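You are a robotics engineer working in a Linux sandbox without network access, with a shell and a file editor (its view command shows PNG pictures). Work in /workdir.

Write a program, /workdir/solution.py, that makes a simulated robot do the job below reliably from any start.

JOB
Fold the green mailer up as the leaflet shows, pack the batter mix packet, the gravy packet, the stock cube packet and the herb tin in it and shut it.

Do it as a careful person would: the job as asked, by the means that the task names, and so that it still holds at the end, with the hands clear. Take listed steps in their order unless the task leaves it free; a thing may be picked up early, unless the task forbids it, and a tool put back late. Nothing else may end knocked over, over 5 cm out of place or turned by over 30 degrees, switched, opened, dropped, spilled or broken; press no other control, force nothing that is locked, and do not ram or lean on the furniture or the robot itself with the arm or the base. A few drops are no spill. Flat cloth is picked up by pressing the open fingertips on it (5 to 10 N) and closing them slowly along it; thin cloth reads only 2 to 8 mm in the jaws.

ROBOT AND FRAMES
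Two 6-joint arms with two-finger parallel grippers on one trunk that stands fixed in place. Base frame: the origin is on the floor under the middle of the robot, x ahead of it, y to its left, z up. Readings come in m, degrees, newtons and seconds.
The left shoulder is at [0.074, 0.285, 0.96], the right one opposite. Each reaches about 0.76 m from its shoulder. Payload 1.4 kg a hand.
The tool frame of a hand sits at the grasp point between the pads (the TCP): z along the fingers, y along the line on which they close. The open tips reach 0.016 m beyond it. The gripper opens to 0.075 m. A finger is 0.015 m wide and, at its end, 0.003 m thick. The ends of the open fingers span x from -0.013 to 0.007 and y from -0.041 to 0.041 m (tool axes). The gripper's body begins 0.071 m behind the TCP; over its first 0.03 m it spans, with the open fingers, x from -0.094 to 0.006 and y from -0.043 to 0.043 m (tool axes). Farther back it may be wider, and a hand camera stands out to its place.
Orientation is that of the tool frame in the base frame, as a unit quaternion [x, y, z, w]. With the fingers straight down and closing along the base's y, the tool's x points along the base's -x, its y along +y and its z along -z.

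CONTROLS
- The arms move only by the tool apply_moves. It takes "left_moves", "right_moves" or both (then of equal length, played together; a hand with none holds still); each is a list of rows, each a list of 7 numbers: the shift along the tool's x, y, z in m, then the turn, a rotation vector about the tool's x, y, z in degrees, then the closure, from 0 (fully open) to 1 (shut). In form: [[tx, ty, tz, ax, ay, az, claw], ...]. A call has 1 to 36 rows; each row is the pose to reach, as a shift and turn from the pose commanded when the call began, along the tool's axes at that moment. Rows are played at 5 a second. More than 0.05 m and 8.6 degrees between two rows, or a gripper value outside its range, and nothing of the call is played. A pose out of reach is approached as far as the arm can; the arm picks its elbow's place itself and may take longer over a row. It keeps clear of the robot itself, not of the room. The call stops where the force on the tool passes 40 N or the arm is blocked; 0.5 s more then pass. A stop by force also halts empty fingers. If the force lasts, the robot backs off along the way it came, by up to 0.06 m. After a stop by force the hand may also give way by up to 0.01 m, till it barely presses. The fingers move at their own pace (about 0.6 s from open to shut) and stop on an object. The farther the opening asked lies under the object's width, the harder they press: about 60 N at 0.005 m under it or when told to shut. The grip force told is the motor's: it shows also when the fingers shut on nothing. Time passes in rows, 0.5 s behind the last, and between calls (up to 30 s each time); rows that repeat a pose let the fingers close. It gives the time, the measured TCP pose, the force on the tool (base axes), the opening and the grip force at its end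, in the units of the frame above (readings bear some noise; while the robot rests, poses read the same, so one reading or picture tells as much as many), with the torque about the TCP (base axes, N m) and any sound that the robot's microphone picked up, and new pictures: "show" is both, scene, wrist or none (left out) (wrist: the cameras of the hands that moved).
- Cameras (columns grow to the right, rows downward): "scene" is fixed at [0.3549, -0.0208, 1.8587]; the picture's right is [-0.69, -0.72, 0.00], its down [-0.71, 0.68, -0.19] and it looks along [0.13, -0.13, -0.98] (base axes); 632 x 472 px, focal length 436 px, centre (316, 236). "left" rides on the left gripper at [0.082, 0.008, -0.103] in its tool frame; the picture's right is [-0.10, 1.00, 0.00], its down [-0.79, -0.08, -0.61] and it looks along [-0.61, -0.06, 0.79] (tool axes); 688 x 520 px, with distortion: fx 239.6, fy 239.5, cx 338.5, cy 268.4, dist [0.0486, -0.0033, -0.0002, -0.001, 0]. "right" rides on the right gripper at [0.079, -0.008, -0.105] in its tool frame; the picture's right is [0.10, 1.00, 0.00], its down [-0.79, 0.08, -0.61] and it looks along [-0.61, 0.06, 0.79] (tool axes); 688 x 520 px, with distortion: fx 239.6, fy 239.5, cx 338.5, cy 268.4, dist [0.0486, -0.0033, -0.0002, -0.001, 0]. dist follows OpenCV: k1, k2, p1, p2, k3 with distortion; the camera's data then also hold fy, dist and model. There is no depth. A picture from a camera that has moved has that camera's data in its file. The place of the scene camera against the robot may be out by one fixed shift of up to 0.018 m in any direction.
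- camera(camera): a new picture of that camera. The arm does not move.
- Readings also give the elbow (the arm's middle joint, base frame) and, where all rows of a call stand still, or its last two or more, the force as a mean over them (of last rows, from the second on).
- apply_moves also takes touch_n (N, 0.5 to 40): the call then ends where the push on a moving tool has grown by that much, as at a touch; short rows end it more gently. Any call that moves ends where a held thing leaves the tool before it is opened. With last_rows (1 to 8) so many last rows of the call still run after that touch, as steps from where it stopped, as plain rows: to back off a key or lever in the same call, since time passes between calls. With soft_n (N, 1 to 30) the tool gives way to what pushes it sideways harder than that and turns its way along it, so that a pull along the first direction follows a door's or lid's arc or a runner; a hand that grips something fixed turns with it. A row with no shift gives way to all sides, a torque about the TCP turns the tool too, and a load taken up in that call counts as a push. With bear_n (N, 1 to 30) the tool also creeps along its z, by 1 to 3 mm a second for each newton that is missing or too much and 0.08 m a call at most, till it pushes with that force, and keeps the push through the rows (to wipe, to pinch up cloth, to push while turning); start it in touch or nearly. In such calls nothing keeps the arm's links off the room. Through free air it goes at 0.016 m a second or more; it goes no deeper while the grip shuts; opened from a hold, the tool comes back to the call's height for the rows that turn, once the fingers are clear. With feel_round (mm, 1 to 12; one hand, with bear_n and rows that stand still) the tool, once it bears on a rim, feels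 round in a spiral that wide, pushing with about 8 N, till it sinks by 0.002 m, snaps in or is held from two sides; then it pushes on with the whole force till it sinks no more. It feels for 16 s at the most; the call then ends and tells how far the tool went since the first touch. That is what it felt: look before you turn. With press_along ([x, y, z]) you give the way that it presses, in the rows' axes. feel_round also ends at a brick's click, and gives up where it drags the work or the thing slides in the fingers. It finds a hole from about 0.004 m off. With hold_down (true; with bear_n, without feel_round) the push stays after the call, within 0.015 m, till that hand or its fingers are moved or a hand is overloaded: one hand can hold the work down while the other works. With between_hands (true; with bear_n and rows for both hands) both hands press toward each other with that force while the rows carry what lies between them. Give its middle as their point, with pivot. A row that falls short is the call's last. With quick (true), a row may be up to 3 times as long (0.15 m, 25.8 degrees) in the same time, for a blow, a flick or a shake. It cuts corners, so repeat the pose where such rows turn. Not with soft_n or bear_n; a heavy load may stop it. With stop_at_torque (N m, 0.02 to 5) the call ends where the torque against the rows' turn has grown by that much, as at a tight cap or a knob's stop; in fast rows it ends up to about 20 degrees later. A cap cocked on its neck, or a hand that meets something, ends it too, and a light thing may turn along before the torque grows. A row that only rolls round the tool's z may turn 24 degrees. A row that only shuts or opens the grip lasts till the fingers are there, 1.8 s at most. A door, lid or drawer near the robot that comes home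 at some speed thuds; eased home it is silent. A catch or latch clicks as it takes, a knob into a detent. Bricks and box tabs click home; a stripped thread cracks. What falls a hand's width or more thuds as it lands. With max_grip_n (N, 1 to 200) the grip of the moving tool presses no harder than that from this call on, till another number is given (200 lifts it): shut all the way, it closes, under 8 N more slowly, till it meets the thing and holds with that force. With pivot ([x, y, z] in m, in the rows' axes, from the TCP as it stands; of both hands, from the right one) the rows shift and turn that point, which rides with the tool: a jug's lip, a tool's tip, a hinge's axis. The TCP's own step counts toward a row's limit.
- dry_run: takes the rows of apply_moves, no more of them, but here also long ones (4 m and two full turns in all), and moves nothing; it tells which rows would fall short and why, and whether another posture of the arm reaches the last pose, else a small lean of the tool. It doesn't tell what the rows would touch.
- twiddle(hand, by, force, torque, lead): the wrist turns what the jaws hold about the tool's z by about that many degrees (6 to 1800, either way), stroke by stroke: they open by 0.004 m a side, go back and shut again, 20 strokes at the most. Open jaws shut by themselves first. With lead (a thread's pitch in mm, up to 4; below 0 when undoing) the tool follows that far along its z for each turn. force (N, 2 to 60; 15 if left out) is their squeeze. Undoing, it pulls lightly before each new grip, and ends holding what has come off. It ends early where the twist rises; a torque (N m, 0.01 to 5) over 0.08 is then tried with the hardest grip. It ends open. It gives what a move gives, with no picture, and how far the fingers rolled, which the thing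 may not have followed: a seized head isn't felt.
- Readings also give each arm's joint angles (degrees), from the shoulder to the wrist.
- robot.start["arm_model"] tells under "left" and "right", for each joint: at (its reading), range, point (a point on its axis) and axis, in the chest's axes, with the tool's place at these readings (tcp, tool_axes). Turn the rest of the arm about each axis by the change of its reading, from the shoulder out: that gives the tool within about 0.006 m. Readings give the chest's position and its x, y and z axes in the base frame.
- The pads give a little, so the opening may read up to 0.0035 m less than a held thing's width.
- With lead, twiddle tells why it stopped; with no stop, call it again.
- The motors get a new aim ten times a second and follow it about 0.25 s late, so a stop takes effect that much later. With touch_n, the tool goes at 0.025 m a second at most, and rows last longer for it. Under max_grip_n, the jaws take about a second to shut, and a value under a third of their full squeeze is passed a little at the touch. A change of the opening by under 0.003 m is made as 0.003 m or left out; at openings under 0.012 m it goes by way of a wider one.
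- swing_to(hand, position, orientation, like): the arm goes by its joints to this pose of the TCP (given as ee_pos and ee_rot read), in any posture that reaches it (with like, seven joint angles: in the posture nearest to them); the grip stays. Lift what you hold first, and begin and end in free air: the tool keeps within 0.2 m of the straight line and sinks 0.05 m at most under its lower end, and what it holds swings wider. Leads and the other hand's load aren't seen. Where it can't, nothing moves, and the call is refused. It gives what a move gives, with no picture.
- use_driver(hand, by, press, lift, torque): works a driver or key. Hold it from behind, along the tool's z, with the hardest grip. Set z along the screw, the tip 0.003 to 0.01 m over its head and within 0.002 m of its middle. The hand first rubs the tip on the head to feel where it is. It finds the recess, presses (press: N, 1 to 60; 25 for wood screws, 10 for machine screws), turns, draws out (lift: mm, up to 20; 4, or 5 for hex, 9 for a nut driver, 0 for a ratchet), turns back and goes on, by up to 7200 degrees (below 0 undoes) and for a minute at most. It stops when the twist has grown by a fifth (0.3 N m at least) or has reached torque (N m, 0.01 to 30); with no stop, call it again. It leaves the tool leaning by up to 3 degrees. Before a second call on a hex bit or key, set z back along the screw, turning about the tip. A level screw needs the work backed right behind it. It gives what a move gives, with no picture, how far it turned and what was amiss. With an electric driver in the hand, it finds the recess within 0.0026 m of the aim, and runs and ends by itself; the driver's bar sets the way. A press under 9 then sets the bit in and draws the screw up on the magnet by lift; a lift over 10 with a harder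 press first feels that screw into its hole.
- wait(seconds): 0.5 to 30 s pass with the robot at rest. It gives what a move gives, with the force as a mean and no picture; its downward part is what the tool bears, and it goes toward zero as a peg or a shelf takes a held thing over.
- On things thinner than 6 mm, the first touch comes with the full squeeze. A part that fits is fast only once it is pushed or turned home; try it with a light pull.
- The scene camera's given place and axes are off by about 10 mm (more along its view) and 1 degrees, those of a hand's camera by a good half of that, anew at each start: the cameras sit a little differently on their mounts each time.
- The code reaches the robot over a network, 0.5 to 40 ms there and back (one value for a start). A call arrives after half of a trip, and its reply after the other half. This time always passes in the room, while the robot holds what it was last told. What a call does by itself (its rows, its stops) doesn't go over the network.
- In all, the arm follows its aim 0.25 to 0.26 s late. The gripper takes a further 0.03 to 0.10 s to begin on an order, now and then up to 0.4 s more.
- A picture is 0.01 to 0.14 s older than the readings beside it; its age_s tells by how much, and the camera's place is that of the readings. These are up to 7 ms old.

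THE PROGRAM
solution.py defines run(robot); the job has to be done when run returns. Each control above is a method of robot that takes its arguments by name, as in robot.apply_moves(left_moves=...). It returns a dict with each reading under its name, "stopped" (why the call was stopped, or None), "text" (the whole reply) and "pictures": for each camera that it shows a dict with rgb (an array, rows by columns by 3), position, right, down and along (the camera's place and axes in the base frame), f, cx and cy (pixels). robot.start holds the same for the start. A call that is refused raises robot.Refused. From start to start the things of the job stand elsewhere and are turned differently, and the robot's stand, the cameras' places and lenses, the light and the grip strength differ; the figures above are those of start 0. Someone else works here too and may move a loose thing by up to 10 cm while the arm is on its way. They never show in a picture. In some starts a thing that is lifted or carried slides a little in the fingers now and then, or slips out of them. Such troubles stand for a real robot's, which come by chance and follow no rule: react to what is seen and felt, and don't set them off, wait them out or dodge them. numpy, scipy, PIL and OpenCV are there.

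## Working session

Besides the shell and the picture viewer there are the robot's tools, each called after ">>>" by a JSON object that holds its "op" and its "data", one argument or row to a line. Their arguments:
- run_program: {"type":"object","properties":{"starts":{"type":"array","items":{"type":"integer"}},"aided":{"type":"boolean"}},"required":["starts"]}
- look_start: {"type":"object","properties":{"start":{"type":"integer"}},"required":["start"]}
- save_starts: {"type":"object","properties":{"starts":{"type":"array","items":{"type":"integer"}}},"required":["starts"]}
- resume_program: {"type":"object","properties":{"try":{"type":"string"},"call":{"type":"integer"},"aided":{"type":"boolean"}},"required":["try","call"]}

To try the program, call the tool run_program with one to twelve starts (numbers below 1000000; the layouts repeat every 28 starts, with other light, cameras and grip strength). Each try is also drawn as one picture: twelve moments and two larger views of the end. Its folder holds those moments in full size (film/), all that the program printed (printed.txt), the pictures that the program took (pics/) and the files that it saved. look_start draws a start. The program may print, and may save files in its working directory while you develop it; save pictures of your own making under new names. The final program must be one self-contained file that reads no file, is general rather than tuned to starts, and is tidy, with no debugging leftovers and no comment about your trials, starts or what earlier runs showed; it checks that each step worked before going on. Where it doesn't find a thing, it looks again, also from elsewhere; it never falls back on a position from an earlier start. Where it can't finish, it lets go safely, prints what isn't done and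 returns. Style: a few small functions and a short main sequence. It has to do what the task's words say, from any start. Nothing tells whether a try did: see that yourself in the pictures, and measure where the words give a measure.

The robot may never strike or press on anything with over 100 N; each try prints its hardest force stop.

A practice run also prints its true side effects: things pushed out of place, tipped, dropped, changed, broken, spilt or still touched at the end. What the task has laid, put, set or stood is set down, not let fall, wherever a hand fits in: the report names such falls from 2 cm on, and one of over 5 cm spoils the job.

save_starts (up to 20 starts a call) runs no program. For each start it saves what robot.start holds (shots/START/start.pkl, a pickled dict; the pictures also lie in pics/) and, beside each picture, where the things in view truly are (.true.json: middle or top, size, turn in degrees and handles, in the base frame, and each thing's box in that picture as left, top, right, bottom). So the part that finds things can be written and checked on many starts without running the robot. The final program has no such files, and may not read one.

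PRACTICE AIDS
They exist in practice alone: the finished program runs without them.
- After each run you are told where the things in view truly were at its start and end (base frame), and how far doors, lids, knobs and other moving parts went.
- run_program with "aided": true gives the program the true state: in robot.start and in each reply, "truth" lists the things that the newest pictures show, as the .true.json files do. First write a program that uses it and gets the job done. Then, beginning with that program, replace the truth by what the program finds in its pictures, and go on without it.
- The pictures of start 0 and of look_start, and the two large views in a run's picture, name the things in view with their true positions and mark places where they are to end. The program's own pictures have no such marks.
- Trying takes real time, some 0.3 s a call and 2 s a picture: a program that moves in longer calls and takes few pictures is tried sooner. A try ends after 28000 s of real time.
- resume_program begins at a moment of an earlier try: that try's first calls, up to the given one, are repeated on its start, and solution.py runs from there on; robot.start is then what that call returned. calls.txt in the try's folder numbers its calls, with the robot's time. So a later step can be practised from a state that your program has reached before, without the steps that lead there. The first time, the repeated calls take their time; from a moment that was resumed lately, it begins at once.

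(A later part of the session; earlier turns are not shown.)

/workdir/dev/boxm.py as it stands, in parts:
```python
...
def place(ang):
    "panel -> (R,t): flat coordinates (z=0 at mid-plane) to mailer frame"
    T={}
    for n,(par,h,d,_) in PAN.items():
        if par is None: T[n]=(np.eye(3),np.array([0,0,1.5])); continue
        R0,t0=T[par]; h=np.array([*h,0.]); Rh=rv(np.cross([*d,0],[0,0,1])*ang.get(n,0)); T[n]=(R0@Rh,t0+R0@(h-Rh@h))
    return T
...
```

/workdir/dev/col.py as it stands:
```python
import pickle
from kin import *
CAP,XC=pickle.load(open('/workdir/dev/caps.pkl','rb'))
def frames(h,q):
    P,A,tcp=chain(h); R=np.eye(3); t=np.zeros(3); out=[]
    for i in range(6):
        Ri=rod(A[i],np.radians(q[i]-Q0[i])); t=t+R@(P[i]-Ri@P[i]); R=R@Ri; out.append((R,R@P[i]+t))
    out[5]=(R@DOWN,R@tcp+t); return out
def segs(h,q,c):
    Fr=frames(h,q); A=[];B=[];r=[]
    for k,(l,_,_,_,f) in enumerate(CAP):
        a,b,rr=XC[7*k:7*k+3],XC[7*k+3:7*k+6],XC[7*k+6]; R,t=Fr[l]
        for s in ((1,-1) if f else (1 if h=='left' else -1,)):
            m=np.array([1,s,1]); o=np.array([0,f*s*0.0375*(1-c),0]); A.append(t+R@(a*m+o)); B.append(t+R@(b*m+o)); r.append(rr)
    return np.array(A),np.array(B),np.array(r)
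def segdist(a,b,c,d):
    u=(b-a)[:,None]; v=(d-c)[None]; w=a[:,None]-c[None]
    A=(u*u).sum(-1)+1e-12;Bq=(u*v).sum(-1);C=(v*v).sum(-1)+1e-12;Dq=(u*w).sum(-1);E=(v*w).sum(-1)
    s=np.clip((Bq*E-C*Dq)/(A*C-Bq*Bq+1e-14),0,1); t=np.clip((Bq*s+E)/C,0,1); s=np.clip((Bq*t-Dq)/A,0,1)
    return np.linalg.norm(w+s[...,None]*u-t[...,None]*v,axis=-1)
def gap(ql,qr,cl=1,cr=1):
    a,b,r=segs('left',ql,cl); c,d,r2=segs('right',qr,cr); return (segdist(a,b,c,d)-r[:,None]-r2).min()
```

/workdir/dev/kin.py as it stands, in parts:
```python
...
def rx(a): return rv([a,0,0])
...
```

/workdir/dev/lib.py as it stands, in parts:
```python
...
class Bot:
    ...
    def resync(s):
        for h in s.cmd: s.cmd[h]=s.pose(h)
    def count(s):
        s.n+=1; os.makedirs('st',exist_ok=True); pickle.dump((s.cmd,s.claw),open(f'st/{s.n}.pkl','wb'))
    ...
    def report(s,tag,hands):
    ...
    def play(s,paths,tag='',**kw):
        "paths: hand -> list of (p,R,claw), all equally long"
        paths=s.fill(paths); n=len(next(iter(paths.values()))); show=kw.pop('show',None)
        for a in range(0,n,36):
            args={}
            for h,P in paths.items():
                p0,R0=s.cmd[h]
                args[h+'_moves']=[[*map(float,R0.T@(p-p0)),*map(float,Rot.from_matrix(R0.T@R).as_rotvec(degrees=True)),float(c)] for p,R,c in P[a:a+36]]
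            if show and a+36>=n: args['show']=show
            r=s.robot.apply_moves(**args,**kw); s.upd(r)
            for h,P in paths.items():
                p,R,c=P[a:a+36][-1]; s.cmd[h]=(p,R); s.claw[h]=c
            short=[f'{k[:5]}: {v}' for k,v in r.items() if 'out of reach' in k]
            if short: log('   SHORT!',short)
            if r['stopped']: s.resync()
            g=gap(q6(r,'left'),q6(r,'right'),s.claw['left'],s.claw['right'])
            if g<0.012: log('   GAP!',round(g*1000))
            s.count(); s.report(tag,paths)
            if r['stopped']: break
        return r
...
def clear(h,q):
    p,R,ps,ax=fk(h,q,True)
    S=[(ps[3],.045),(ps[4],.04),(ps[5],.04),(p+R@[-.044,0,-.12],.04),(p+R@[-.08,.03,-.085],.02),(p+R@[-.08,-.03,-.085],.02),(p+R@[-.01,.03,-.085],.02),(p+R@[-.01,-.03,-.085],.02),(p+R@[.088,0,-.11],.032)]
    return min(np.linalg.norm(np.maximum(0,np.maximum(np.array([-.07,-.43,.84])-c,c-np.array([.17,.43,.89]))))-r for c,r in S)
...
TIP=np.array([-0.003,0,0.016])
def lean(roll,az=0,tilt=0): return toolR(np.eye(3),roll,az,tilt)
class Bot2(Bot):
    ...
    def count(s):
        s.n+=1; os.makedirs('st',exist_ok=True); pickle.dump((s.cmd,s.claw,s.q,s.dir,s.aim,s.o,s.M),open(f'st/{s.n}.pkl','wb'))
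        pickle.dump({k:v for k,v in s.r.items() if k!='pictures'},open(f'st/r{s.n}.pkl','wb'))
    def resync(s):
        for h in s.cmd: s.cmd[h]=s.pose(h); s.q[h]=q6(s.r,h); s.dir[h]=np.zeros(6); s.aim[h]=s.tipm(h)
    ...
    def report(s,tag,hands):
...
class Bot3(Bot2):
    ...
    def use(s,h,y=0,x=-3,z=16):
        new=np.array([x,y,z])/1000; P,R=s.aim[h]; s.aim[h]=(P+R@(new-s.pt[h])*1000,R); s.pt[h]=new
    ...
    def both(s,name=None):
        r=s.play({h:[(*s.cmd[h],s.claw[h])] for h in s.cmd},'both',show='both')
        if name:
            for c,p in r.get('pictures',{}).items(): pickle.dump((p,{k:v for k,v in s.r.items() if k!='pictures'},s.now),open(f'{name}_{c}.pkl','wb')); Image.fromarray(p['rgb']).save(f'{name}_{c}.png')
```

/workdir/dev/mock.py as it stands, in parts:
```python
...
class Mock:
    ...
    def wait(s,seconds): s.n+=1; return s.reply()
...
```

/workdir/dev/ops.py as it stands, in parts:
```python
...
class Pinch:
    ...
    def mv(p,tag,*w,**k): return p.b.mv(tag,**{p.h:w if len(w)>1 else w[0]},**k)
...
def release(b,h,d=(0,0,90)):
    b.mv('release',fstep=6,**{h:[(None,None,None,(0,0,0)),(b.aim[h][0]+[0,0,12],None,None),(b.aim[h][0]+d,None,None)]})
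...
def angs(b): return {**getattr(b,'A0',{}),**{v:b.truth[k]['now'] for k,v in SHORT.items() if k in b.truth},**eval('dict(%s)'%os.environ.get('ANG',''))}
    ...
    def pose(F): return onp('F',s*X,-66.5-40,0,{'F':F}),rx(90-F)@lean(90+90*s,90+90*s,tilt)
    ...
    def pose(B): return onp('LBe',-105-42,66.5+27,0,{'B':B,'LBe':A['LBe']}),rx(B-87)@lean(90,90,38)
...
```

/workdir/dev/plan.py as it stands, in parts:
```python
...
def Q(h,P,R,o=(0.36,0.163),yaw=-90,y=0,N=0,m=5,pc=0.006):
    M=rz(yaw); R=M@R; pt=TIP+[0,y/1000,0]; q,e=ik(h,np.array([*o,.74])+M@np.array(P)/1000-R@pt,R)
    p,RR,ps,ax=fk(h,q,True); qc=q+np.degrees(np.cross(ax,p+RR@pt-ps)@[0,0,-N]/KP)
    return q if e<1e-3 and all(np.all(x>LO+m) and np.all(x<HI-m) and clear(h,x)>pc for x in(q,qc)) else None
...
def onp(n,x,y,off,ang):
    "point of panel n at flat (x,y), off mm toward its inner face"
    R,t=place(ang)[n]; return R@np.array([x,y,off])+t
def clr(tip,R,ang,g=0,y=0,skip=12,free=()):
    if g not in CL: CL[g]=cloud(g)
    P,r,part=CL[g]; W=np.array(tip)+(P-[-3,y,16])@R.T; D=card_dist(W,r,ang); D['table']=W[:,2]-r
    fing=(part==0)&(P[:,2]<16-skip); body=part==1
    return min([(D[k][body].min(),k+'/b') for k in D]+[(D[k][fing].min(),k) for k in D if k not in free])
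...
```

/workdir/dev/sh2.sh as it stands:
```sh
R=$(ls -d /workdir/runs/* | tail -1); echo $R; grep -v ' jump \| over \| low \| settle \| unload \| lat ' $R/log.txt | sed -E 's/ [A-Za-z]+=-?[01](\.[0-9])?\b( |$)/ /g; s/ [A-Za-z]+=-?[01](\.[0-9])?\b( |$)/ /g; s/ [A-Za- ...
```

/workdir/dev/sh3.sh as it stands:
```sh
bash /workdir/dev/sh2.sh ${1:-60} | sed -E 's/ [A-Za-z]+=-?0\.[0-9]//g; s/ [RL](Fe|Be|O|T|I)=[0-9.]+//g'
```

View /workdir/view/h0.png

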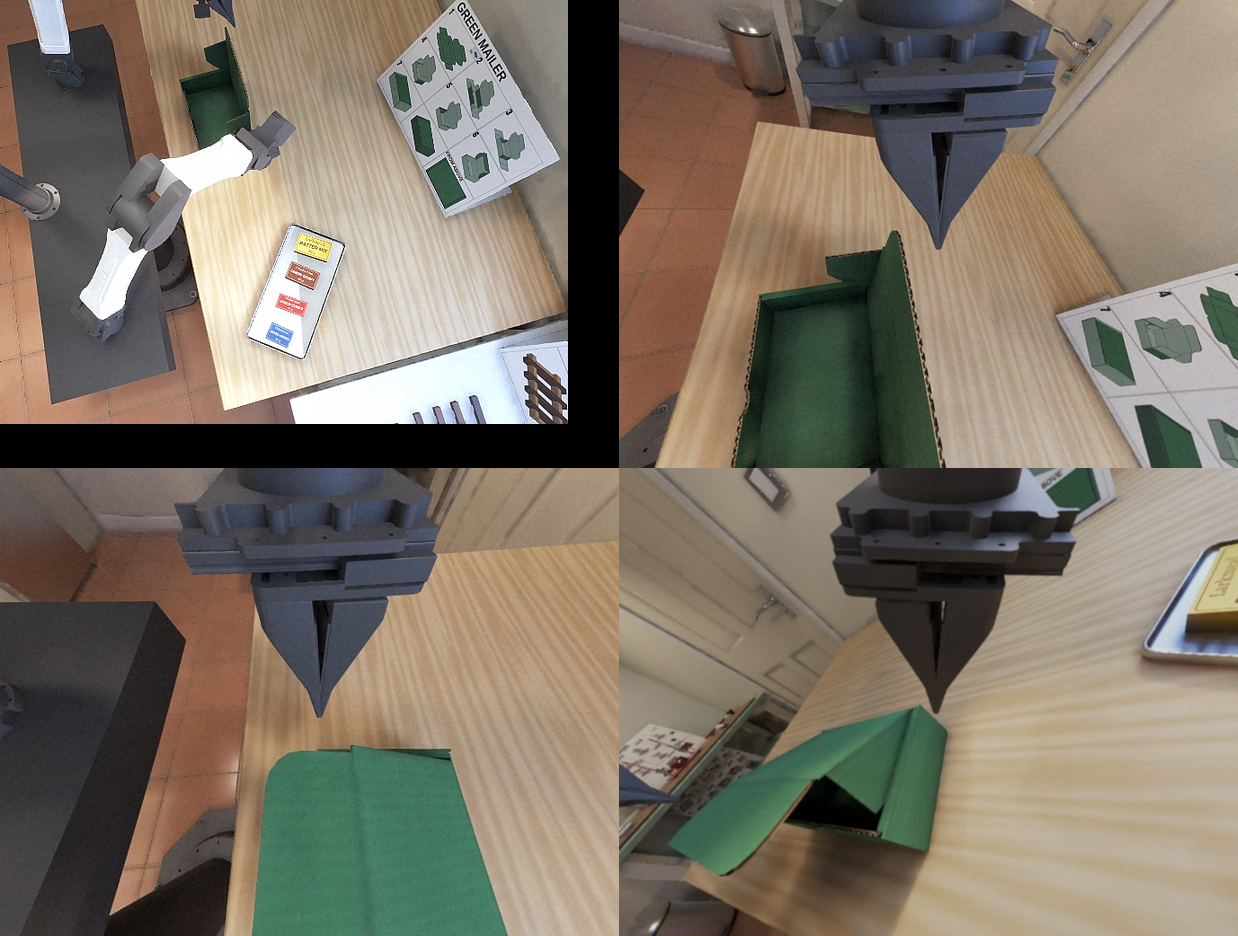

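```bash
cd /workdir; cat > /tmp/t1.py <<'E'
import sys; sys.path.insert(0,'/workdir/dev')
from plan import *
A0=dict(F=90,B=90,LFe=90,RFe=90,LBe=90,RBe=90,LO=90,RO=90,LT=82,RT=82,LI=98,RI=98,LW=86,RW=86)
for o in((.385,.164),(.41,.19),(.44,.2)):
  print(o)
  for roll,az,tl in((180,0,0),(180,0,20),(180,0,35),(180,0,50),(0,0,20),(0,0,40)):
    for X in(-30,):
        s=''
        for a in range(-10,141,10):
            L=np.interp(a,[-10,0,60,100],[-10,0,0,-18]); T=a-L; A={**A0,'Lid':L,'Tuck':T}
            P=onp('Tuck',X,260.7+14,0,A); R=rx(a)@lean(roll,az,tl); q=Q('left',P,R,o=o,m=3)
            s+=' %4s'%('-' if q is None else round(clr(P,R,A,g=3,free=('Tuck',))[0]))
        print(roll,tl,X,s)
E
python3 /tmp/t1.py
```

```text
(0.385, 0.164)
180 0 -30     -   29   29   29   29   29   29   29   29   29    -    -    -    -    -    -
180 20 -30     -   22   22   22   22   22   22   22   21    6    -    -    -    -    -    -
180 35 -30     -   16   16   16   16   16   16   16   11    1    -    -    -    -    -    -
180 50 -30     -   11   11   11   11   11   10    7    1   -1    -    -    -    -    -    -
0 20 -30     -   25   25   25   25   25   25   25   25   25    -    -    -    -    -    -
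0 40 -30     -   21   21   21   21   21   21   21   21   18    -    -    -    -    -    -
(0.41, 0.19)
180 0 -30     -   29   29   29   29   29   29   29   29   29    -    -    -    -    -    -
180 20 -30     -   22   22   22   22   22   22   22   21    6    -    -    -    -    -    -
180 35 -30     -   16   16   16   16   16   16   16   11    1    -    -    -    -    -    -
180 50 -30     -   11   11   11   11   11   10    7    1   -1   -1    -    -    -    -    -
0 20 -30     -   25   25   25   25   25   25   25   25   25    -    -    -    -    -    -
0 40 -30     -   21   21   21   21   21   21   21   21   18    -    -    -    -    -    -
(0.44, 0.2)
180 0 -30     -    -   29   29   29   29   29   29   29   29    -    -    -    -    -    -
180 20 -30     -   22   22   22   22   22   22   22   21    6    -    -    -    -    -    -
180 35 -30     -   16   16   16   16   16   16   16   11    1   -1    -    -    -    -    -
180 50 -30     -    -   11   11   11   11   10    7    1   -1   -1    -    -    -    -    -
0 20 -30     -    -   25   25   25   25   25   25   25   25    -    -    -    -    -    -
0 40 -30     -    -   21   21   21   21   21   21   21   18    -    -    -    -    -    -
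```

```bash
cd /workdir; cat > /tmp/t1.py <<'E'
import sys; sys.path.insert(0,'/workdir/dev')
from plan import *
A0=dict(F=90,B=90,LFe=90,RFe=90,LBe=90,RBe=90,LO=90,RO=90,LT=82,RT=82,LI=98,RI=98,LW=86,RW=86)
r=pickle.load(open('/workdir/runs/086_start21/st/545.pkl','rb')); print(r['o'],r['M'])
for o in((.385,.164),(.44,.2)):
  print(o)
  for roll,az,tl in((180,0,10),(0,0,30)):
    for X in(-30,):
        q=None
        for a in range(-10,141,15):
            L=np.interp(a,[-10,0,60,100],[-10,0,0,-18]); T=a-L; A={**A0,'Lid':L,'Tuck':T}
            P=onp('Tuck',X,260.7+14,0,A); R=rx(a)@lean(roll,az,tl); M=rz(-90)
            q,e=ik('left',np.array([*o,.74])+M@P/1000-M@R@TIP,M@R,q)
            print(roll,a,q.round(),round(e,4),round(clear('left',q),3))
E
python3 /tmp/t1.py
```

```text
[0.385 0.153 0.74 ] [[ 0.0349  0.9994  0.    ]
 [-0.9994  0.0349 -0.    ]
 [-0.      0.      1.    ]]
(0.385, 0.164)
180 -10 [ 4. 47. 45. 88. 79. 94.] 0.0506 0.329
180 5 [ 5. 22. 85. 68. 80. 95.] 0.0 0.262
180 20 [  6.   7. 106.  46.  82.  96.] 0.0 0.234
180 35 [  7.  -4. 125.  23.  84.  96.] 0.0 0.207
180 50 [  8. -11. 142.  -2.  86.  95.] 0.0 0.179
180 65 [  8.  -8. 156. -33.  88.  94.] 0.0 0.118
180 80 [  8.  12. 163. -75.  88.  91.] 0.0 0.055
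180 95 [  8.  38. 166. -88.  88.  89.] 0.1704 -0.007
180 110 [  7.  61. 175. -88.  87.  87.] 0.4096 -0.034
180 125 [-148.  118.  157.   75.  178.   49.] 0.7068 -0.04
180 140 [  7.  99. 175. -88.  63. 118.] 0.6884 -0.045
0 -10 [  6.  47.  43.  88.  59. -83.] 0.0428 0.328
0 5 [  8.  21.  84.  65.  61. -81.] 0.0 0.264
0 20 [  9.   6. 106.  43.  63. -81.] 0.0 0.235
0 35 [ 10.  -5. 125.  20.  66. -81.] 0.0 0.207
0 50 [ 12. -12. 143.  -4.  69. -82.] 0.0 0.172
0 65 [ 13.  -9. 157. -35.  72. -84.] 0.0 0.117
0 80 [ 13.  12. 163. -76.  73. -88.] 0.0 0.053
0 95 [ 12.  38. 168. -88.  72. -91.] 0.1782 -0.01
0 110 [ 11.  65. 175. -88.  70. -94.] 0.4303 -0.038
0 125 [ -77.  118.  168.  -88.    2. -118.] 0.4708 -0.045
0 140 [ -83.  118.  155.  -88.    2. -118.] 0.4938 0.004
(0.44, 0.2)
180 -10 [-0. 58. 22. 88. 80. 90.] 0.1421 0.377
180 5 [-0. 35. 64. 76. 80. 90.] 0.0 0.31
180 20 [-0. 19. 91. 50. 80. 90.] 0.0 0.283
180 35 [ -0.   8. 113.  25.  80.  90.] 0.0 0.255
180 50 [ -0.   1. 131.  -2.  80.  90.] 0.0 0.208
180 65 [ -0.   4. 145. -34.  80.  90.] 0.0 0.143
180 80 [ -0.  19. 150. -70.  80.  90.] 0.0 0.089
180 95 [ -0.  41. 148. -88.  80.  90.] 0.083 0.061
180 110 [ -0.  54. 165. -88.  79.  90.] 0.3229 -0.029
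180 125 [ -1.  75. 175. -88.  79.  90.] 0.5501 -0.045
180 140 [-148.  118.  138.   65.  165.  -11.] 0.7474 -0.032
0 -10 [  2.  68.   2.  88.  60. -87.] 0.0926 0.402
0 5 [  1. 118.   2.  88.  59. -93.] 0.4276 0.322
0 20 [  1. 118.   2.  88.  58. -95.] 0.4403 0.322
0 35 [ -0. 118.   2.  88.  56. -97.] 0.4561 0.321
0 50 [ -1. 118.   2.  88.  54. -99.] 0.4741 0.321
0 65 [  -3.  118.    2.   88.   50. -102.] 0.4935 0.321
0 80 [  -5.  118.    2.   88.   45. -104.] 0.5126 0.322
0 95 [  -8.  118.    2.   88.   37. -105.] 0.5307 0.323
0 110 [ -11.  118.    2.   88.   27. -104.] 0.5502 0.326
0 125 [ -16.  118.    2.   88.   11. -107.] 0.5552 0.326
0 140 [ -25.  118.    2.   88.    2. -118.] 0.5457 0.31
```

```bash
cd /workdir; cat >> dev/ops.py <<'E'
def tpt(L,T,t,X,off):
    R,p=place({'B':90,'Lid':L,'Tuck':T})['Tuck']; return R@[X,260.7+t,off]+p,R[:,2]
def twist(b,X=10):
    h='left'; b.use(h,0); R0=lean(180,0,15)
    def g(a,c=1,f=4):
        L=np.interp(a,[0,40,80],[0,0,-6]); return (tpt(L,a-L,14,X,0)[0],rx(a)@R0,c,(0,0,-f))
    P,R=g(0)[:2]
    b.mv('pre',left=(np.array([-130,P[1],P[2]+45]),R,.3)); b.mv('in',step=16,track=3,left=[(P+[-70,0,15],R,.3),g(0,.3,0)])
    b.play({h:[(*b.cmd[h],1)]*6},'close',max_grip_n=40)
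    for A in((10,20,30),(45,60),(70,80)): b.mv(f'tw{A[-1]}',step=12,turn=6,track=3,hold=0,left=[g(a) for a in A])
    b.both('t0'); b.mv('back',turn=8,fstep=4,left=[g(55,1,0)],hold=2); b.play({h:[(*b.cmd[h],.6)]*3},'open'); P,R=g(55)[:2]
    b.mv('out',left=(P-R[:,2]*65,None,None)); b.both()
def overtuck(b,X=10,top=150):
    h='left'; R0=lean(180,0,15); T0=angs(b)['Tuck']
    def g(T,f=0,off=-4):
        P,n=tpt(np.interp(T,[60,90,top],[3,2,-8]),T,42,X,off); return (P,rx(np.interp(T,[50,top],[5,45]))@R0,1,f*n+[0,0,-f/4])
    b.mv('pre',left=[(b.aim[h][0]+[0,0,25],rx(30)@R0,1),g(T0,0,-25)]); b.mv('touch',step=10,track=3,left=g(T0))
    for A in((70,85),(100,115),(128,140,top)): b.mv(f'ot{A[-1]}',step=8,track=2,hold=0,left=[g(a,np.interp(a,[55,90],[0,5])) for a in A])
    b.both('t1'); b.mv('back',step=15,fstep=4,left=[g(120),g(90),g(70,0,-20)]); b.both()
def lpt(L,r,X,off):
    R,p=place({'B':90.5,'Lid':L})['Lid']; return R@[X,260.7-r,off]+p,R[:,2]
def straddle(b,X=25):
    h='left'; R0=lean(180,0,15)
    def g(L,a,gp,f=0,r=33,off=-2):
        P,n=lpt(L,r,X,off); R=rx(a)@R0; y=rx(a)@[0,1,0]; return (P-y*gp/2,R,1-gp/75,f*n)
    P,R,_,_=g(0,2,75,off=-7)
    b.mv('pre',track=3,left=(P+[0,0,60],R,0),hold=3); b.mv('down',step=12,track=3,left=(P,R,0)); b.both('s0')
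    for A in((2,10,18),(26,34),(44,54)): b.mv(f'lid{A[-1]}',step=12,track=2,hold=0,left=[g(L,L*.4,75,4) for L in A])
    b.mv('squeeze',step=3,track=2,max_grip_n=40,left=[g(56,24,55,3),g(58,28,34,3)]); b.both('s1')
    b.mv('enter',step=6,track=2,left=[g(66,32,34,3),g(73,36,34,3)]); b.both('s2')
    b.mv('open',step=4,track=2,left=[g(73,20,45,3),g(73,0,70,3)]); b.both('s3')
    for L,f in((80,4),(86,5),(90,6),(90,12),(90,20)): b.mv(f'shut{L}',step=6,track=2,fstep=3,left=g(L,0,75,f))
    b.both('s4'); release(b,'left',(-120,0,90)); release(b,'right',(80,-20,60)); b.both('c5'); b.wait(20); b.both()
E
cat > solution.py <<'E'
import sys,time; sys.path.insert(0,'/workdir/dev')
from ops import *
@guard
def run(robot):
    b=Bot3(robot,'/workdir/runs/086_start21/st/545.pkl'); twist(b); overtuck(b); straddle(b)
E
ANG=Tuck=50 python3 dev/mock.py 21 /workdir/runs/086_start21/st/r545.pkl; grep -A1 'IK!\|EXC\|GAP\|PLAT' /tmp/mock/log.txt | cut -c1-200
```

```text
mock done 76 calls 76 s
   IK! left [-116.   72.  260.] 0.0 [-9. 29. 64. 89. 75. 83.]
   IK! left [-130.   67.  255.] 0.0 [-11.  31.  62.  92.  74.  82.]
   IK! left [-130.   67.  255.] 0.0 [-11.  31.  62.  92.  74.  82.]
#546 pre | l(-133 86.3 256.8) e(-3 20 2) r(5 1 0) F(0 -1 -1) g52 | M(0 0 1 y0 t0) F=89.7 B=89.4 Lid=-1.1 Tuck=-1.1 LW=83.7 RW=87.9 RFe=89.6 RO=89.7 RT=81.6 RI=97.7  
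   IK! left [-116.   67.  249.] 0.0 [-9. 30. 65. 90. 74. 84.]
   IK! left [-102.   67.  243.] 0.0 [-7. 30. 67. 88. 74. 86.]
#550 in | l(9 67.2 205.5) e(-1 1 -4) r(0 1 0) F(0 -1 -1) g52 | M(0 0 1 y0 t0) F=89.7 B=89.4 Lid=-1.1 Tuck=-1.1 LW=83.7 RW=87.9 RFe=89.6 RO=89.7 RT=81.6 RI=97.7  
```

```bash
cd /workdir; python3 - <<'E'
s=open('dev/ops.py').read()
s=s.replace("""    P,R=g(0)[:2]
    b.mv('pre',left=(np.array([-130,P[1],P[2]+45]),R,.3)); b.mv('in',step=16,track=3,left=[(P+[-70,0,15],R,.3),g(0,.3,0)])""","""    P,R=g(8)[:2]
    b.mv('pre',left=(np.array([-130,P[1],P[2]+45]),R,.3)); b.mv('in',step=16,track=3,left=[(P+[-70,0,15],R,.3),g(8,.3,0)])""").replace("for A in((10,20,30),(45,60),(70,80))","for A in((18,30),(45,60),(70,80))")
open('dev/ops.py','w').write(s)
E
ANG=Tuck=50 python3 dev/mock.py 21 /workdir/runs/086_start21/st/r545.pkl; grep -A1 'IK!\|EXC\|GAP\|PLAT' /tmp/mock/log.txt | cut -c1-200
```

```text
mock done 75 calls 75 s
```

>>> {"op": "resume_program", "data": {
  "try": "086_start21",
  "call": 545,
  "aided": true
}}

```text
start 21: the program ran to its end; ended at 894 s after 75 calls; force stops 0; side effects: kit box flap is still touched; picture: runs/088_start21/film.png
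truly, at the start (base frame, m): green mailer middle [0.414, 0.092, 0.741], turned -101.0 degrees; batter mix packet middle [0.533, -0.244, 0.755], turned -33.0 degrees; green mailer inside top [0.418, 0.091, 0.743], turned -101.0 degrees; gravy packet middle [0.489, -0.304, 0.754], turned -38.0 degrees; stock cube packet middle [0.445, -0.363, 0.753], turned -34.0 degrees; herb tin middle [0.401, -0.423, 0.754], turned -39.0 degrees; green mailer right front ear middle [0.291, -0.021, 0.741], turned to -0.0 degrees (shut 90.0, open 0.0); green mailer front wall middle [0.317, 0.112, 0.741], turned to 0.0 degrees (shut 90.0, open 0.0); green mailer right outer wall middle [0.386, -0.046, 0.741], turned to 0.0 degrees (shut 90.0, open 0.0); green mailer right wall top middle [0.378, -0.081, 0.741], turned to 0.0 degrees (shut 90.0, open 0.0); green mailer right inner wall middle [0.371, -0.116, 0.741], turned to 0.0 degrees (shut 90.0, open 0.0); green mailer right back ear middle [0.483, -0.06, 0.741], turned to 0.0 degrees (shut 90.0, open 0.0); small steel tray middle [0.469, -0.331, 0.746], turned -36.0 degrees; green mailer left front ear middle [0.345, 0.243, 0.741], turned to -0.0 degrees (shut 90.0, open 0.0); green mailer back wall middle [0.511, 0.072, 0.741], turned to -0.0 degrees (shut 90.0, open 0.0); green mailer left outer wall middle [0.442, 0.23, 0.741], turned to 0.0 degrees (shut 90.0, open 0.0)
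truly, at the end (base frame, m): green mailer middle [0.323, 0.264, 0.742], turned -92.0 degrees; batter mix packet middle [0.533, -0.244, 0.755], turned -33.0 degrees; gravy packet middle [0.489, -0.304, 0.754], turned -38.0 degrees; stock cube packet middle [0.445, -0.363, 0.753], turned -34.0 degrees; herb tin middle [0.401, -0.423, 0.754], turned -39.0 degrees; green mailer tuck flap middle [0.306, 0.265, 0.92], turned to 72.7 degrees (shut 90.0, open 0.0); green mailer lid middle [0.362, 0.262, 0.865], turned to 25.4 degrees (shut 90.0, open 0.0); green mailer right lid wing middle [0.335, 0.165, 0.856], turned to 88.0 degrees (shut 90.0, open 0.0); green mailer left lid wing middle [0.344, 0.363, 0.856], turned to 83.9 degrees (shut 90.0, open 0.0); green mailer right wall top middle [0.319, 0.159, 0.807], turned to 81.8 degrees (shut 90.0, open 0.0); green mailer front wall middle [0.257, 0.266, 0.774], turned to 89.8 degrees (shut 90.0, open 0.0); green mailer back wall middle [0.39, 0.261, 0.774], turned to 89.9 degrees (shut 90.0, open 0.0); green mailer left wall top middle [0.328, 0.369, 0.807], turned to 82.5 degrees (shut 90.0, open 0.0); green mailer right outer wall middle [0.319, 0.155, 0.774], turned to 89.6 degrees (shut 90.0, open 0.0); green mailer left inner wall middle [0.327, 0.365, 0.775], turned to 96.8 degrees (shut 90.0, open 0.0); green mailer left front ear middle [0.291, 0.37, 0.773], turned to 89.6 degrees (shut 90.0, open 0.0)
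truly, parts that move: green mailer right front ear turns from 90 (shut) to 0 (open) degrees: -0 at the start, -0 to 90 on the way, 89.6 at the end; green mailer front wall turns from 90 (shut) to 0 (open) degrees: 0 at the start, 0 to 89.8 on the way, 89.8 at the end; green mailer right outer wall turns from 90 (shut) to 0 (open) degrees: 0 at the start, 0 to 90.4 on the way, 89.6 at the end; green mailer right wall top turns from 90 (shut) to 0 (open) degrees: 0 at the start, 0 to 81.8 on the way, 81.8 at the end; green mailer right inner wall turns from 90 (shut) to 0 (open) degrees: 0 at the start, 0 to 97.7 on the way, 97.5 at the end; green mailer right back ear turns from 90 (shut) to 0 (open) degrees: 0 at the start, 0 to 89.6 on the way, 89.6 at the end; green mailer left front ear turns from 90 (shut) to 0 (open) degrees: -0 at the start, -0 to 89.6 on the way, 89.6 at the end; green mailer back wall turns from 90 (shut) to 0 (open) degrees: -0 at the start, -0 to 91.2 on the way, 89.9 at the end
```

```bash
cd /workdir; bash dev/sh3.sh
```

```text
/workdir/runs/088_start21
#546 pre | l(-132 66.2 255.0) e(-2 2 0) F(0 -1 0) g52 | M(0 0 1 y0 t0) F=89.7 B=89.4 LW=83.7 RW=87.9  
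#550 in | l(11 63.9 209.0) e(1 -1 -1) F(0 0 0) g52 | M(0 0 2 y0 t0) F=89.7 B=89.4 LW=83.7 RW=87.9  
#551 close | l(11 64.4 208.4) e(1 0 -1) F(-1 -1 4) g2 | M(0 0 1 y0 t0) F=89.7 B=89.6 Tuck=7.5 LW=83.7 RW=87.9  
#553 tw30 | l(9 50.6 206.0) e(-1 -9 -2) F(-2 0 5) g2 | M(0 0 2 y0 t0) F=89.7 B=89.8 Lid=4.4 Tuck=22.5 LW=83.7 RW=87.9  
#555 tw60 | l(10 58.9 203.4) e(0 -2 1) F(-2 -2 5) g2 | M(0 0 2 y0 t0) F=89.7 B=88.6 Tuck=61.2 LW=83.7 RW=87.9  
#557 tw80 | l(9 66.5 203.3) e(-1 0 6) F(-2 -1 5) g2 | M(0 0 2 y0 t0) F=89.7 B=87.6 Lid=-3.9 Tuck=87.3 LW=83.7 RW=87.9  
#558 both | l(9 66.5 203.2) e(-1 0 6) F(-2 0 5) g2 | r(108 24.2 63.8) e(3 -1 -4) F(1 -1 19) g0 | M(0 0 2 y0 t0) F=89.7 B=87.6 Lid=-3.8 Tuck=87.4 LW=83.7 RW=87.9  
#559 back | l(8 61.1 204.9) e(-2 1 1) F(0 -1 0) g2 | M(0 0 2 y0 t0) F=89.7 B=88.9 Tuck=57.4 LW=83.7 RW=87.9  
#560 open | l(9 60.1 204.5) e(-1 0 1) F(0 1 -1) g30 | M(0 0 1 y0 t0) F=89.7 B=89.3 Tuck=45.8 LW=83.7 RW=87.9  
#561 out | l(-7 10.5 246.4) e(-1 2 7) F(0 0 0) g30 | M(0 0 2 y0 t0) F=89.7 B=89.3 Tuck=45.8 LW=83.7 RW=87.9  
#562 both | l(-8 9.6 244.6) e(-1 1 5) F(0 1 0) g30 | r(108 24.2 63.8) e(3 -1 -4) F(0 -1 20) g0 | M(0 0 2 y0 t0) F=89.7 B=89.3 Tuck=45.8 LW=83.7 RW=87.9  
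#563 pre | l(10 43.5 236.4) e(0 -1 -6) F(0 -2 -1) g0 | M(0 0 1 y0 t0) F=89.7 B=89.4 Tuck=45.8 LW=83.7 RW=87.9  
#565 touch | l(10 33.0 226.2) e(0 2 0) F(0 2 0) g0 | M(0 0 1 y0 t0) F=89.7 B=90 Tuck=46.5 LW=83.7 RW=87.9  
#568 ot85 | l(8 14.6 198.3) e(-2 -5 -3) F(0 1 4) g0 | M(0 0 1 y0 t0) F=89.7 B=91.2 Lid=6.3 Tuck=77 LW=83.7 RW=87.9  
#570 ot115 | l(8 38.6 187.7) e(-2 7 5) F(0 1 4) g0 | M(0 0 1 y0 t0) F=89.7 B=89 Tuck=106.3 LW=83.7 RW=87.9  
#573 ot150 | l(9 62.8 172.7) e(-1 7 9) F(-2 -1 5) g0 | M(0 0 1 y0 t0) F=89.7 B=87.2 Lid=-6.7 Tuck=140.6 LW=83.7 RW=87.9  
#574 both | l(9 63.5 173.0) e(-1 8 9) F(-2 -2 5) g0 | r(108 24.2 63.7) e(3 -1 -4) F(1 0 21) g0 | M(0 0 1 y0 t0) F=89.7 B=87 Lid=-6.9 Tuck=140.6 LW=83.7 RW=87.9  
#575 back | l(9 25.8 224.7) e(-1 -1 -2) F(0 -2 -2) g0 | M(0 0 1 y0 t0) F=89.7 B=89.8 Tuck=76.4 LW=83.7 RW=87.9  
#576 both | l(8 23.8 224.3) e(-2 -3 -3) F(0 -2 -1) g0 | r(107 24.2 63.7) e(2 -1 -4) F(1 0 21) g0 | M(0 0 1 y0 t0) F=89.7 B=89.8 Tuck=76.4 LW=83.7 RW=87.9  
#578 pre | l(24 31.0 220.8) e(-1 -4 -1) F(-1 -2 -1) g75 | M(0 0 1 y0 t0) F=89.8 B=89.8 Tuck=76.4 LW=83.7 RW=87.9  
#580 down | l(27 36.1 164.3) e(2 1 3) F(-1 0 1) g75 | M(0 0 2 y0 t0) F=89.8 B=89.8 Tuck=76.4 LW=83.7 RW=87.9  
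#581 both | l(28 36.7 164.8) e(3 2 3) F(0 0 1) g75 | r(107 24.2 63.7) e(2 -1 -4) F(1 0 20) g0 | M(0 0 2 y0 t0) F=89.8 B=89.8 Tuck=76.4 LW=83.7 RW=87.9  
#585 lid18 | l(23 2.1 152.8) e(-2 2 -1) F(0 3 0) g75 | M(0 0 2 y0 t0) F=89.8 B=91.2 Lid=14.2 Tuck=76.3 LW=83.7 RW=87.9  
#587 lid34 | l(23 -19.9 139.2) e(-2 4 1) F(-1 4 2) g75 | M(0 0 2 y0 t0) F=89.8 B=91.2 Lid=29.2 Tuck=76.3 LW=85.1 RW=87.9  
#589 lid54 | l(23 -42.9 113.3) e(-2 4 3) F(-2 1 3) g75 | M(0 0 1 y0 t0) F=89.8 B=91.2 Lid=49.1 Tuck=75.7 LW=88.1 RW=88.8  
#590 squeeze | l(28 -19.3 126.9) e(0 0 0) F(-1 -1 2) g62 | M(1 -4 1 y2 t0) F=89.8 B=91.2 Lid=34.3 Tuck=93.8 LW=86.6 RW=88.1 STOP stopped in row 2 (left hand): the held thing left the tool; the commanded pose is now the measured o
#591 both | l(27 -10.4 132.9) e(0 0 0) F(-1 1 0) g62 | r(106 25.3 70.0) e(0 0 0) F(1 0 0) g0 | M(1 -8 1 y3 t0) F=89.8 B=91.2 Lid=26.9 Tuck=80.5 LW=84 RW=88 STOP stopped in row 1 (left hand): the held thing left the tool; the comm
#597 enter | l(26 -16.9 111.1) e(1 23 26) F(-7 -6 21) g54 | M(2 -8 3 y3 t1) F=89.8 B=86.5 Lid=45.7 Tuck=78.8 LW=87.5 RW=88.2  
#598 both | l(26 -16.9 111.1) e(1 23 26) F(-7 -6 19) g54 | r(105 27.3 71.7) e(-1 2 2) F(1 1 3) g0 | M(2 -8 3 y3 t1) F=89.8 B=86.5 Lid=45.8 Tuck=78.8 LW=87.5 RW=88.2  
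#603 open | l(37 -19.9 118.0) e(12 41 23) F(-1 0 19) g74 | M(9 -0 2 y-1 t0) F=89.8 B=90.9 Lid=30.1 Tuck=78.7 LW=85.4 RW=92.1  
#604 both | l(37 -19.6 118.0) e(12 42 23) F(0 -1 19) g74 | r(107 29.3 72.2) e(1 4 2) F(0 -1 0) g0 | M(9 -0 2 y-1 t0) F=89.8 B=90.9 Lid=30.1 Tuck=78.7 LW=85.4 RW=92  
#606 shut80 | l(37 -22.1 114.1) e(12 45 30) F(-2 -3 26) g75 | M(8 -0 3 y-3 t2) F=89.8 B=90.4 Lid=34.7 Tuck=80.1 LW=86.6 RW=91.6  
#608 shut86 | l(37 -16.2 109.9) e(12 52 36) F(-5 -3 26) g75 | M(8 -0 8 y-3 t6) F=89.8 B=86.9 Lid=44.9 Tuck=80 LW=87.4 RW=96.1  
#610 shut90 | l(38 -5.2 102.8) e(13 63 36) F(-4 -1 25) g75 | M(8 3 19 y-3 t15) F=89.8 B=84.4 Lid=59.6 Tuck=80 LW=88.2 RW=106.1  
#612 shut90 | l(38 -1.5 99.4) e(13 67 32) F(-5 -1 26) g75 | M(8 4 23 y-3 t19) F=89.8 B=84.2 Lid=64.6 Tuck=80 LW=88.3 RW=110.4  
#614 shut90 | l(37 -1.1 98.5) e(12 67 31) F(-6 -3 34) g75 | M(9 4 23 y-3 t19) F=89.8 B=84.1 Lid=64.8 Tuck=80 LW=88.3 RW=110.3  
#615 both | l(37 -1.1 98.5) e(12 67 31) F(-5 -4 33) g75 | r(102 44.0 77.5) e(-4 19 7) F(1 4 3) g0 | M(9 4 23 y-3 t19) F=89.8 B=84.1 Lid=64.8 Tuck=80 LW=88.3 RW=110.3  
#616 release | l(-93 -70.2 157.2) e(2 -2 0) F(0 -1 -1) g74 | M(-114 -62 4 y-6 t2) F=89.8 B=89.9 Lid=25.2 Tuck=72.8 LW=83.9 RW=88  
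#617 release | r(187 9.0 128.4) e(1 4 -2) F(0 3 0) g0 | M(-113 -58 1 y-4 t0) F=89.8 B=89.9 Lid=25.4 Tuck=72.7 LW=83.9 RW=88  
#618 both | l(-93 -71.7 157.3) e(2 -3 0) F(0 0 -1) g74 | r(188 8.5 128.4) e(2 3 -2) F(-1 2 0) g0 | M(-113 -58 1 y-4 t0) F=89.8 B=89.9 Lid=25.4 Tuck=72.7 LW=83.9 RW=88  
#619 wait | l(-93 -71.7 157.3) e(2 -3 0) F(1 -1 0) g74 | r(188 8.5 128.4) e(2 3 -2) F(-1 2 -1) g0 | M(-113 -58 2 y-4 t0) F=89.8 B=89.9 Lid=25.4 Tuck=72.7 LW=83.9 RW=88  
#620 both | l(-93 -71.7 157.3) e(2 -3 0) F(0 -1 -1) g74 | r(188 8.5 128.4) e(2 3 -2) F(-1 2 -1) g0 | M(-113 -58 2 y-4 t0) F=89.8 B=89.9 Lid=25.4 Tuck=72.7 LW=83.9 RW=88  
```

```bash
cd /workdir; python3 - <<'E'
import pickle
r=pickle.load(open('runs/088_start21/st/r590.pkl','rb')); print(r['text'][:1500]); print(r.keys())
s=open('dev/lib.py').read()
s=s.replace("""            if r['stopped']: s.resync()
""","""            if r['stopped'] and 'left the tool' in r['stopped'] and getattr(s,'again',0)<3:
                import re; k=int(re.search(r'row (\\d+)',r['stopped'])[1]); want=dict(s.cmd); s.again=getattr(s,'again',0)+1
                for h in s.cmd: s.cmd[h]=s.pose(h)
                s.count(); s.report(tag,paths); m=n-a-k+1
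                r=s.play({h:paths[h][a+k-1:] if h in paths else [(*want[h],s.claw[h])]*m for h in s.cmd},tag,**kw); s.again=0; return r
            if r['stopped']: s.resync()
""")
open('dev/lib.py','w').write(s)
E
cat >> dev/ops.py <<'E'
def fork(b,X=25,top=140):
    h='left'; R0=lean(180,0,15); T0=angs(b)['Tuck']
    def g(T,f=0,off=-3,gp=64):
        P,n=tpt(np.interp(T,[60,90,top],[3,3,0]),T,40,X,off); a=5; y=rx(a)@[0,1,0]; return (P+y*gp/2,rx(a)@R0,1-gp/75,f*n+[0,0,-f/3])
    b.mv('pre',left=[(b.aim[h][0]+[0,0,15],rx(30)@R0,.15),g(T0,0,-22)]); b.mv('touch',step=10,track=3,left=g(T0))
    for A in((70,85),(100,115),(128,top)): b.mv(f'ot{A[-1]}',step=8,track=2,hold=0,left=[g(a,np.interp(a,[55,90],[0,5])) for a in A])
    b.both('t1')
    def g(L,a,gp,f=0,r=36,off=-2,d=0):
        P,n=lpt(L,r,X,off); R=rx(a)@R0; y=rx(a)@[0,1,0]; return (P-y*gp/2,R,1-gp/75,f*n+d*(rx(L)@[0,0,-1]))
    b.mv('narrow',step=4,track=3,hold=0,max_grip_n=40,left=g(2,4,40,2,d=5))
    for A in((10,18),(26,34),(44,54),(62,)): b.mv(f'lid{A[-1]}',step=12,track=2,hold=0,left=[g(L,max(4,L-28),40,4,d=3) for L in A])
    b.both('s1')
    b.mv('enter',step=6,track=2,left=[g(74,40,40,4,d=2)]); b.both('s2')
    b.mv('open',step=4,track=2,left=[g(75,20,50,4),g(75,0,72,4)]); b.both('s3')
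    for L,f in((81,4),(87,5),(90,6),(90,12),(90,20)): b.mv(f'shut{L}',step=6,track=2,fstep=3,left=g(L,0,75,f))
    b.both('s4'); release(b,'left',(-20,0,110)); release(b,'right',(80,-20,60)); b.both('c5'); b.wait(20); b.both()
E
cat > solution.py <<'E'
import sys,time; sys.path.insert(0,'/workdir/dev')
from ops import *
@guard
def run(robot):
    b=Bot3(robot,'/workdir/runs/088_start21/st/562.pkl'); fork(b)
E
ANG=Tuck=50 python3 dev/mock.py 21 /workdir/runs/088_start21/st/r562.pkl; grep -A1 'IK!\|EXC\|GAP\|PLAT' /tmp/mock/log.txt | cut -c1-200
```

```text
clock: 841.3
left_ee_pos: [0.3639, 0.1258, 0.8725]
left_ee_rot: [0.689, -0.681, 0.238, -0.073]
left_contact_force: [-0.6, 1.4, 2.0]
left_ft_torque: [0.02, -0.1, -0.03]
left_finger_gap: 0.0625
left_gripper_force: 2.7
left_joint angles: [21.9, -1.1, 0.0, 141.5, 10.8, 87.3, 113.3]
left_elbow: [0.0739, 0.294, 1.224]
right_ee_pos: [0.4092, 0.0437, 0.8278]
right_ee_rot: [-0.011, 0.949, 0.315, 0.029]
right_contact_force: [0.2, -2.3, 3.9]
right_ft_torque: [-0.01, -0.01, -0.01]
right_finger_gap: 0.0
right_gripper_force: 39.5
right_joint angles: [32.4, 43.9, 0.0, 88.0, 23.8, 61.4, 37.4]
right_elbow: [0.2308, -0.1909, 1.1499]
left joints allow a turn about the tool's z of: [240.0, 0.0]
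chest position: [-0.0001, -0.0001, 0.9602]
chest axes: [[1.0, 0.0, 0.0001], [0.0, 1.0, 0.0], [-0.0001, 0.0, 1.0]]
stopped in row 2 (left hand): the held thing left the tool; the commanded pose is now the measured one
dict_keys(['stopped', 'text', 'clock', 'left_ee_pos', 'left_ee_rot', 'left_contact_force', 'left_ft_torque', 'left_finger_gap', 'left_gripper_force', 'left_joint angles', 'left_elbow', 'right_ee_pos', 'right_ee_rot', 'right_contact_force', 'right_ft_torque', 'right_finger_gap', 'right_gripper_force', 'right_joint angles', 'right_elbow', "left joints allow a turn about the tool's z of", 'chest position', 'chest axes', 'stopped in row 2 (left hand)', 'truth'])
mock done 45 calls 43 s
```

>>> {"op": "resume_program", "data": {
  "try": "088_start21",
  "call": 562,
  "aided": true
}}

```text
start 21: the program ran to its end; ended at 879 s after 46 calls; force stops 0; side effects: none; picture: runs/089_start21/film.png
truly, at the start (base frame, m): green mailer middle [0.414, 0.092, 0.741], turned -101.0 degrees; batter mix packet middle [0.533, -0.244, 0.755], turned -33.0 degrees; green mailer inside top [0.418, 0.091, 0.743], turned -101.0 degrees; gravy packet middle [0.489, -0.304, 0.754], turned -38.0 degrees; stock cube packet middle [0.445, -0.363, 0.753], turned -34.0 degrees; herb tin middle [0.401, -0.423, 0.754], turned -39.0 degrees; green mailer right front ear middle [0.291, -0.021, 0.741], turned to -0.0 degrees (shut 90.0, open 0.0); green mailer front wall middle [0.317, 0.112, 0.741], turned to 0.0 degrees (shut 90.0, open 0.0); green mailer right outer wall middle [0.386, -0.046, 0.741], turned to 0.0 degrees (shut 90.0, open 0.0); green mailer right wall top middle [0.378, -0.081, 0.741], turned to 0.0 degrees (shut 90.0,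 open 0.0); green mailer right inner wall middle [0.371, -0.116, 0.741], turned to 0.0 degrees (shut 90.0, open 0.0); green mailer right back ear middle [0.483, -0.06, 0.741], turned to 0.0 degrees (shut 90.0, open 0.0); small steel tray middle [0.469, -0.331, 0.746], turned -36.0 degrees; green mailer left front ear middle [0.345, 0.243, 0.741], turned to -0.0 degrees (shut 90.0, open 0.0); green mailer back wall middle [0.511, 0.072, 0.741], turned to -0.0 degrees (shut 90.0, open 0.0); green mailer left outer wall middle [0.442, 0.23, 0.741], turned to 0.0 degrees (shut 90.0, open 0.0)
truly, at the end (base frame, m): green mailer middle [0.396, 0.15, 0.741], turned -88.0 degrees; batter mix packet middle [0.533, -0.244, 0.755], turned -33.0 degrees; gravy packet middle [0.489, -0.304, 0.754], turned -38.0 degrees; stock cube packet middle [0.445, -0.363, 0.753], turned -34.0 degrees; herb tin middle [0.401, -0.423, 0.754], turned -39.0 degrees; green mailer tuck flap middle [0.329, 0.148, 0.892], turned to -3.9 degrees (shut 90.0, open 0.0); green mailer right lid wing middle [0.396, 0.052, 0.821], turned to 88.3 degrees (shut 90.0, open 0.0); green mailer right wall top middle [0.399, 0.045, 0.807], turned to 81.8 degrees (shut 90.0, open 0.0); green mailer lid middle [0.408, 0.15, 0.841], turned to 58.6 degrees (shut 90.0, open 0.0); green mailer right outer wall middle [0.399, 0.041, 0.774], turned to 89.6 degrees (shut 90.0, open 0.0); green mailer right inner wall middle [0.398, 0.049, 0.775], turned to 97.5 degrees (shut 90.0, open 0.0); green mailer front wall middle [0.33, 0.148, 0.774], turned to 91.0 degrees (shut 90.0, open 0.0); green mailer left lid wing middle [0.391, 0.248, 0.821], turned to 88.3 degrees (shut 90.0, open 0.0); green mailer left wall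 top middle [0.393, 0.255, 0.807], turned to 82.4 degrees (shut 90.0, open 0.0); green mailer left inner wall middle [0.393, 0.251, 0.775], turned to 96.9 degrees (shut 90.0, open 0.0); green mailer left outer wall middle [0.393, 0.258, 0.774], turned to 89.6 degrees (shut 90.0, open 0.0)
truly, parts that move: green mailer right front ear turns from 90 (shut) to 0 (open) degrees: -0 at the start, -0 to 90.6 on the way, 90.6 at the end; green mailer front wall turns from 90 (shut) to 0 (open) degrees: 0 at the start, 0 to 91.2 on the way, 91 at the end; green mailer right outer wall turns from 90 (shut) to 0 (open) degrees: 0 at the start, 0 to 90.4 on the way, 89.6 at the end; green mailer right wall top turns from 90 (shut) to 0 (open) degrees: 0 at the start, 0 to 81.8 on the way, 81.8 at the end; green mailer right inner wall turns from 90 (shut) to 0 (open) degrees: 0 at the start, 0 to 97.7 on the way, 97.5 at the end; green mailer right back ear turns from 90 (shut) to 0 (open) degrees: 0 at the start, 0 to 0 on the way, 0 at the end; green mailer left front ear turns from 90 (shut) to 0 (open) degrees: -0 at the start, -0 to 89.6 on the way, 89.6 at the end; green mailer back wall turns from 90 (shut) to 0 (open) degrees: -0 at the start, -0 to 91.2 on the way, 89.5 at the end
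```

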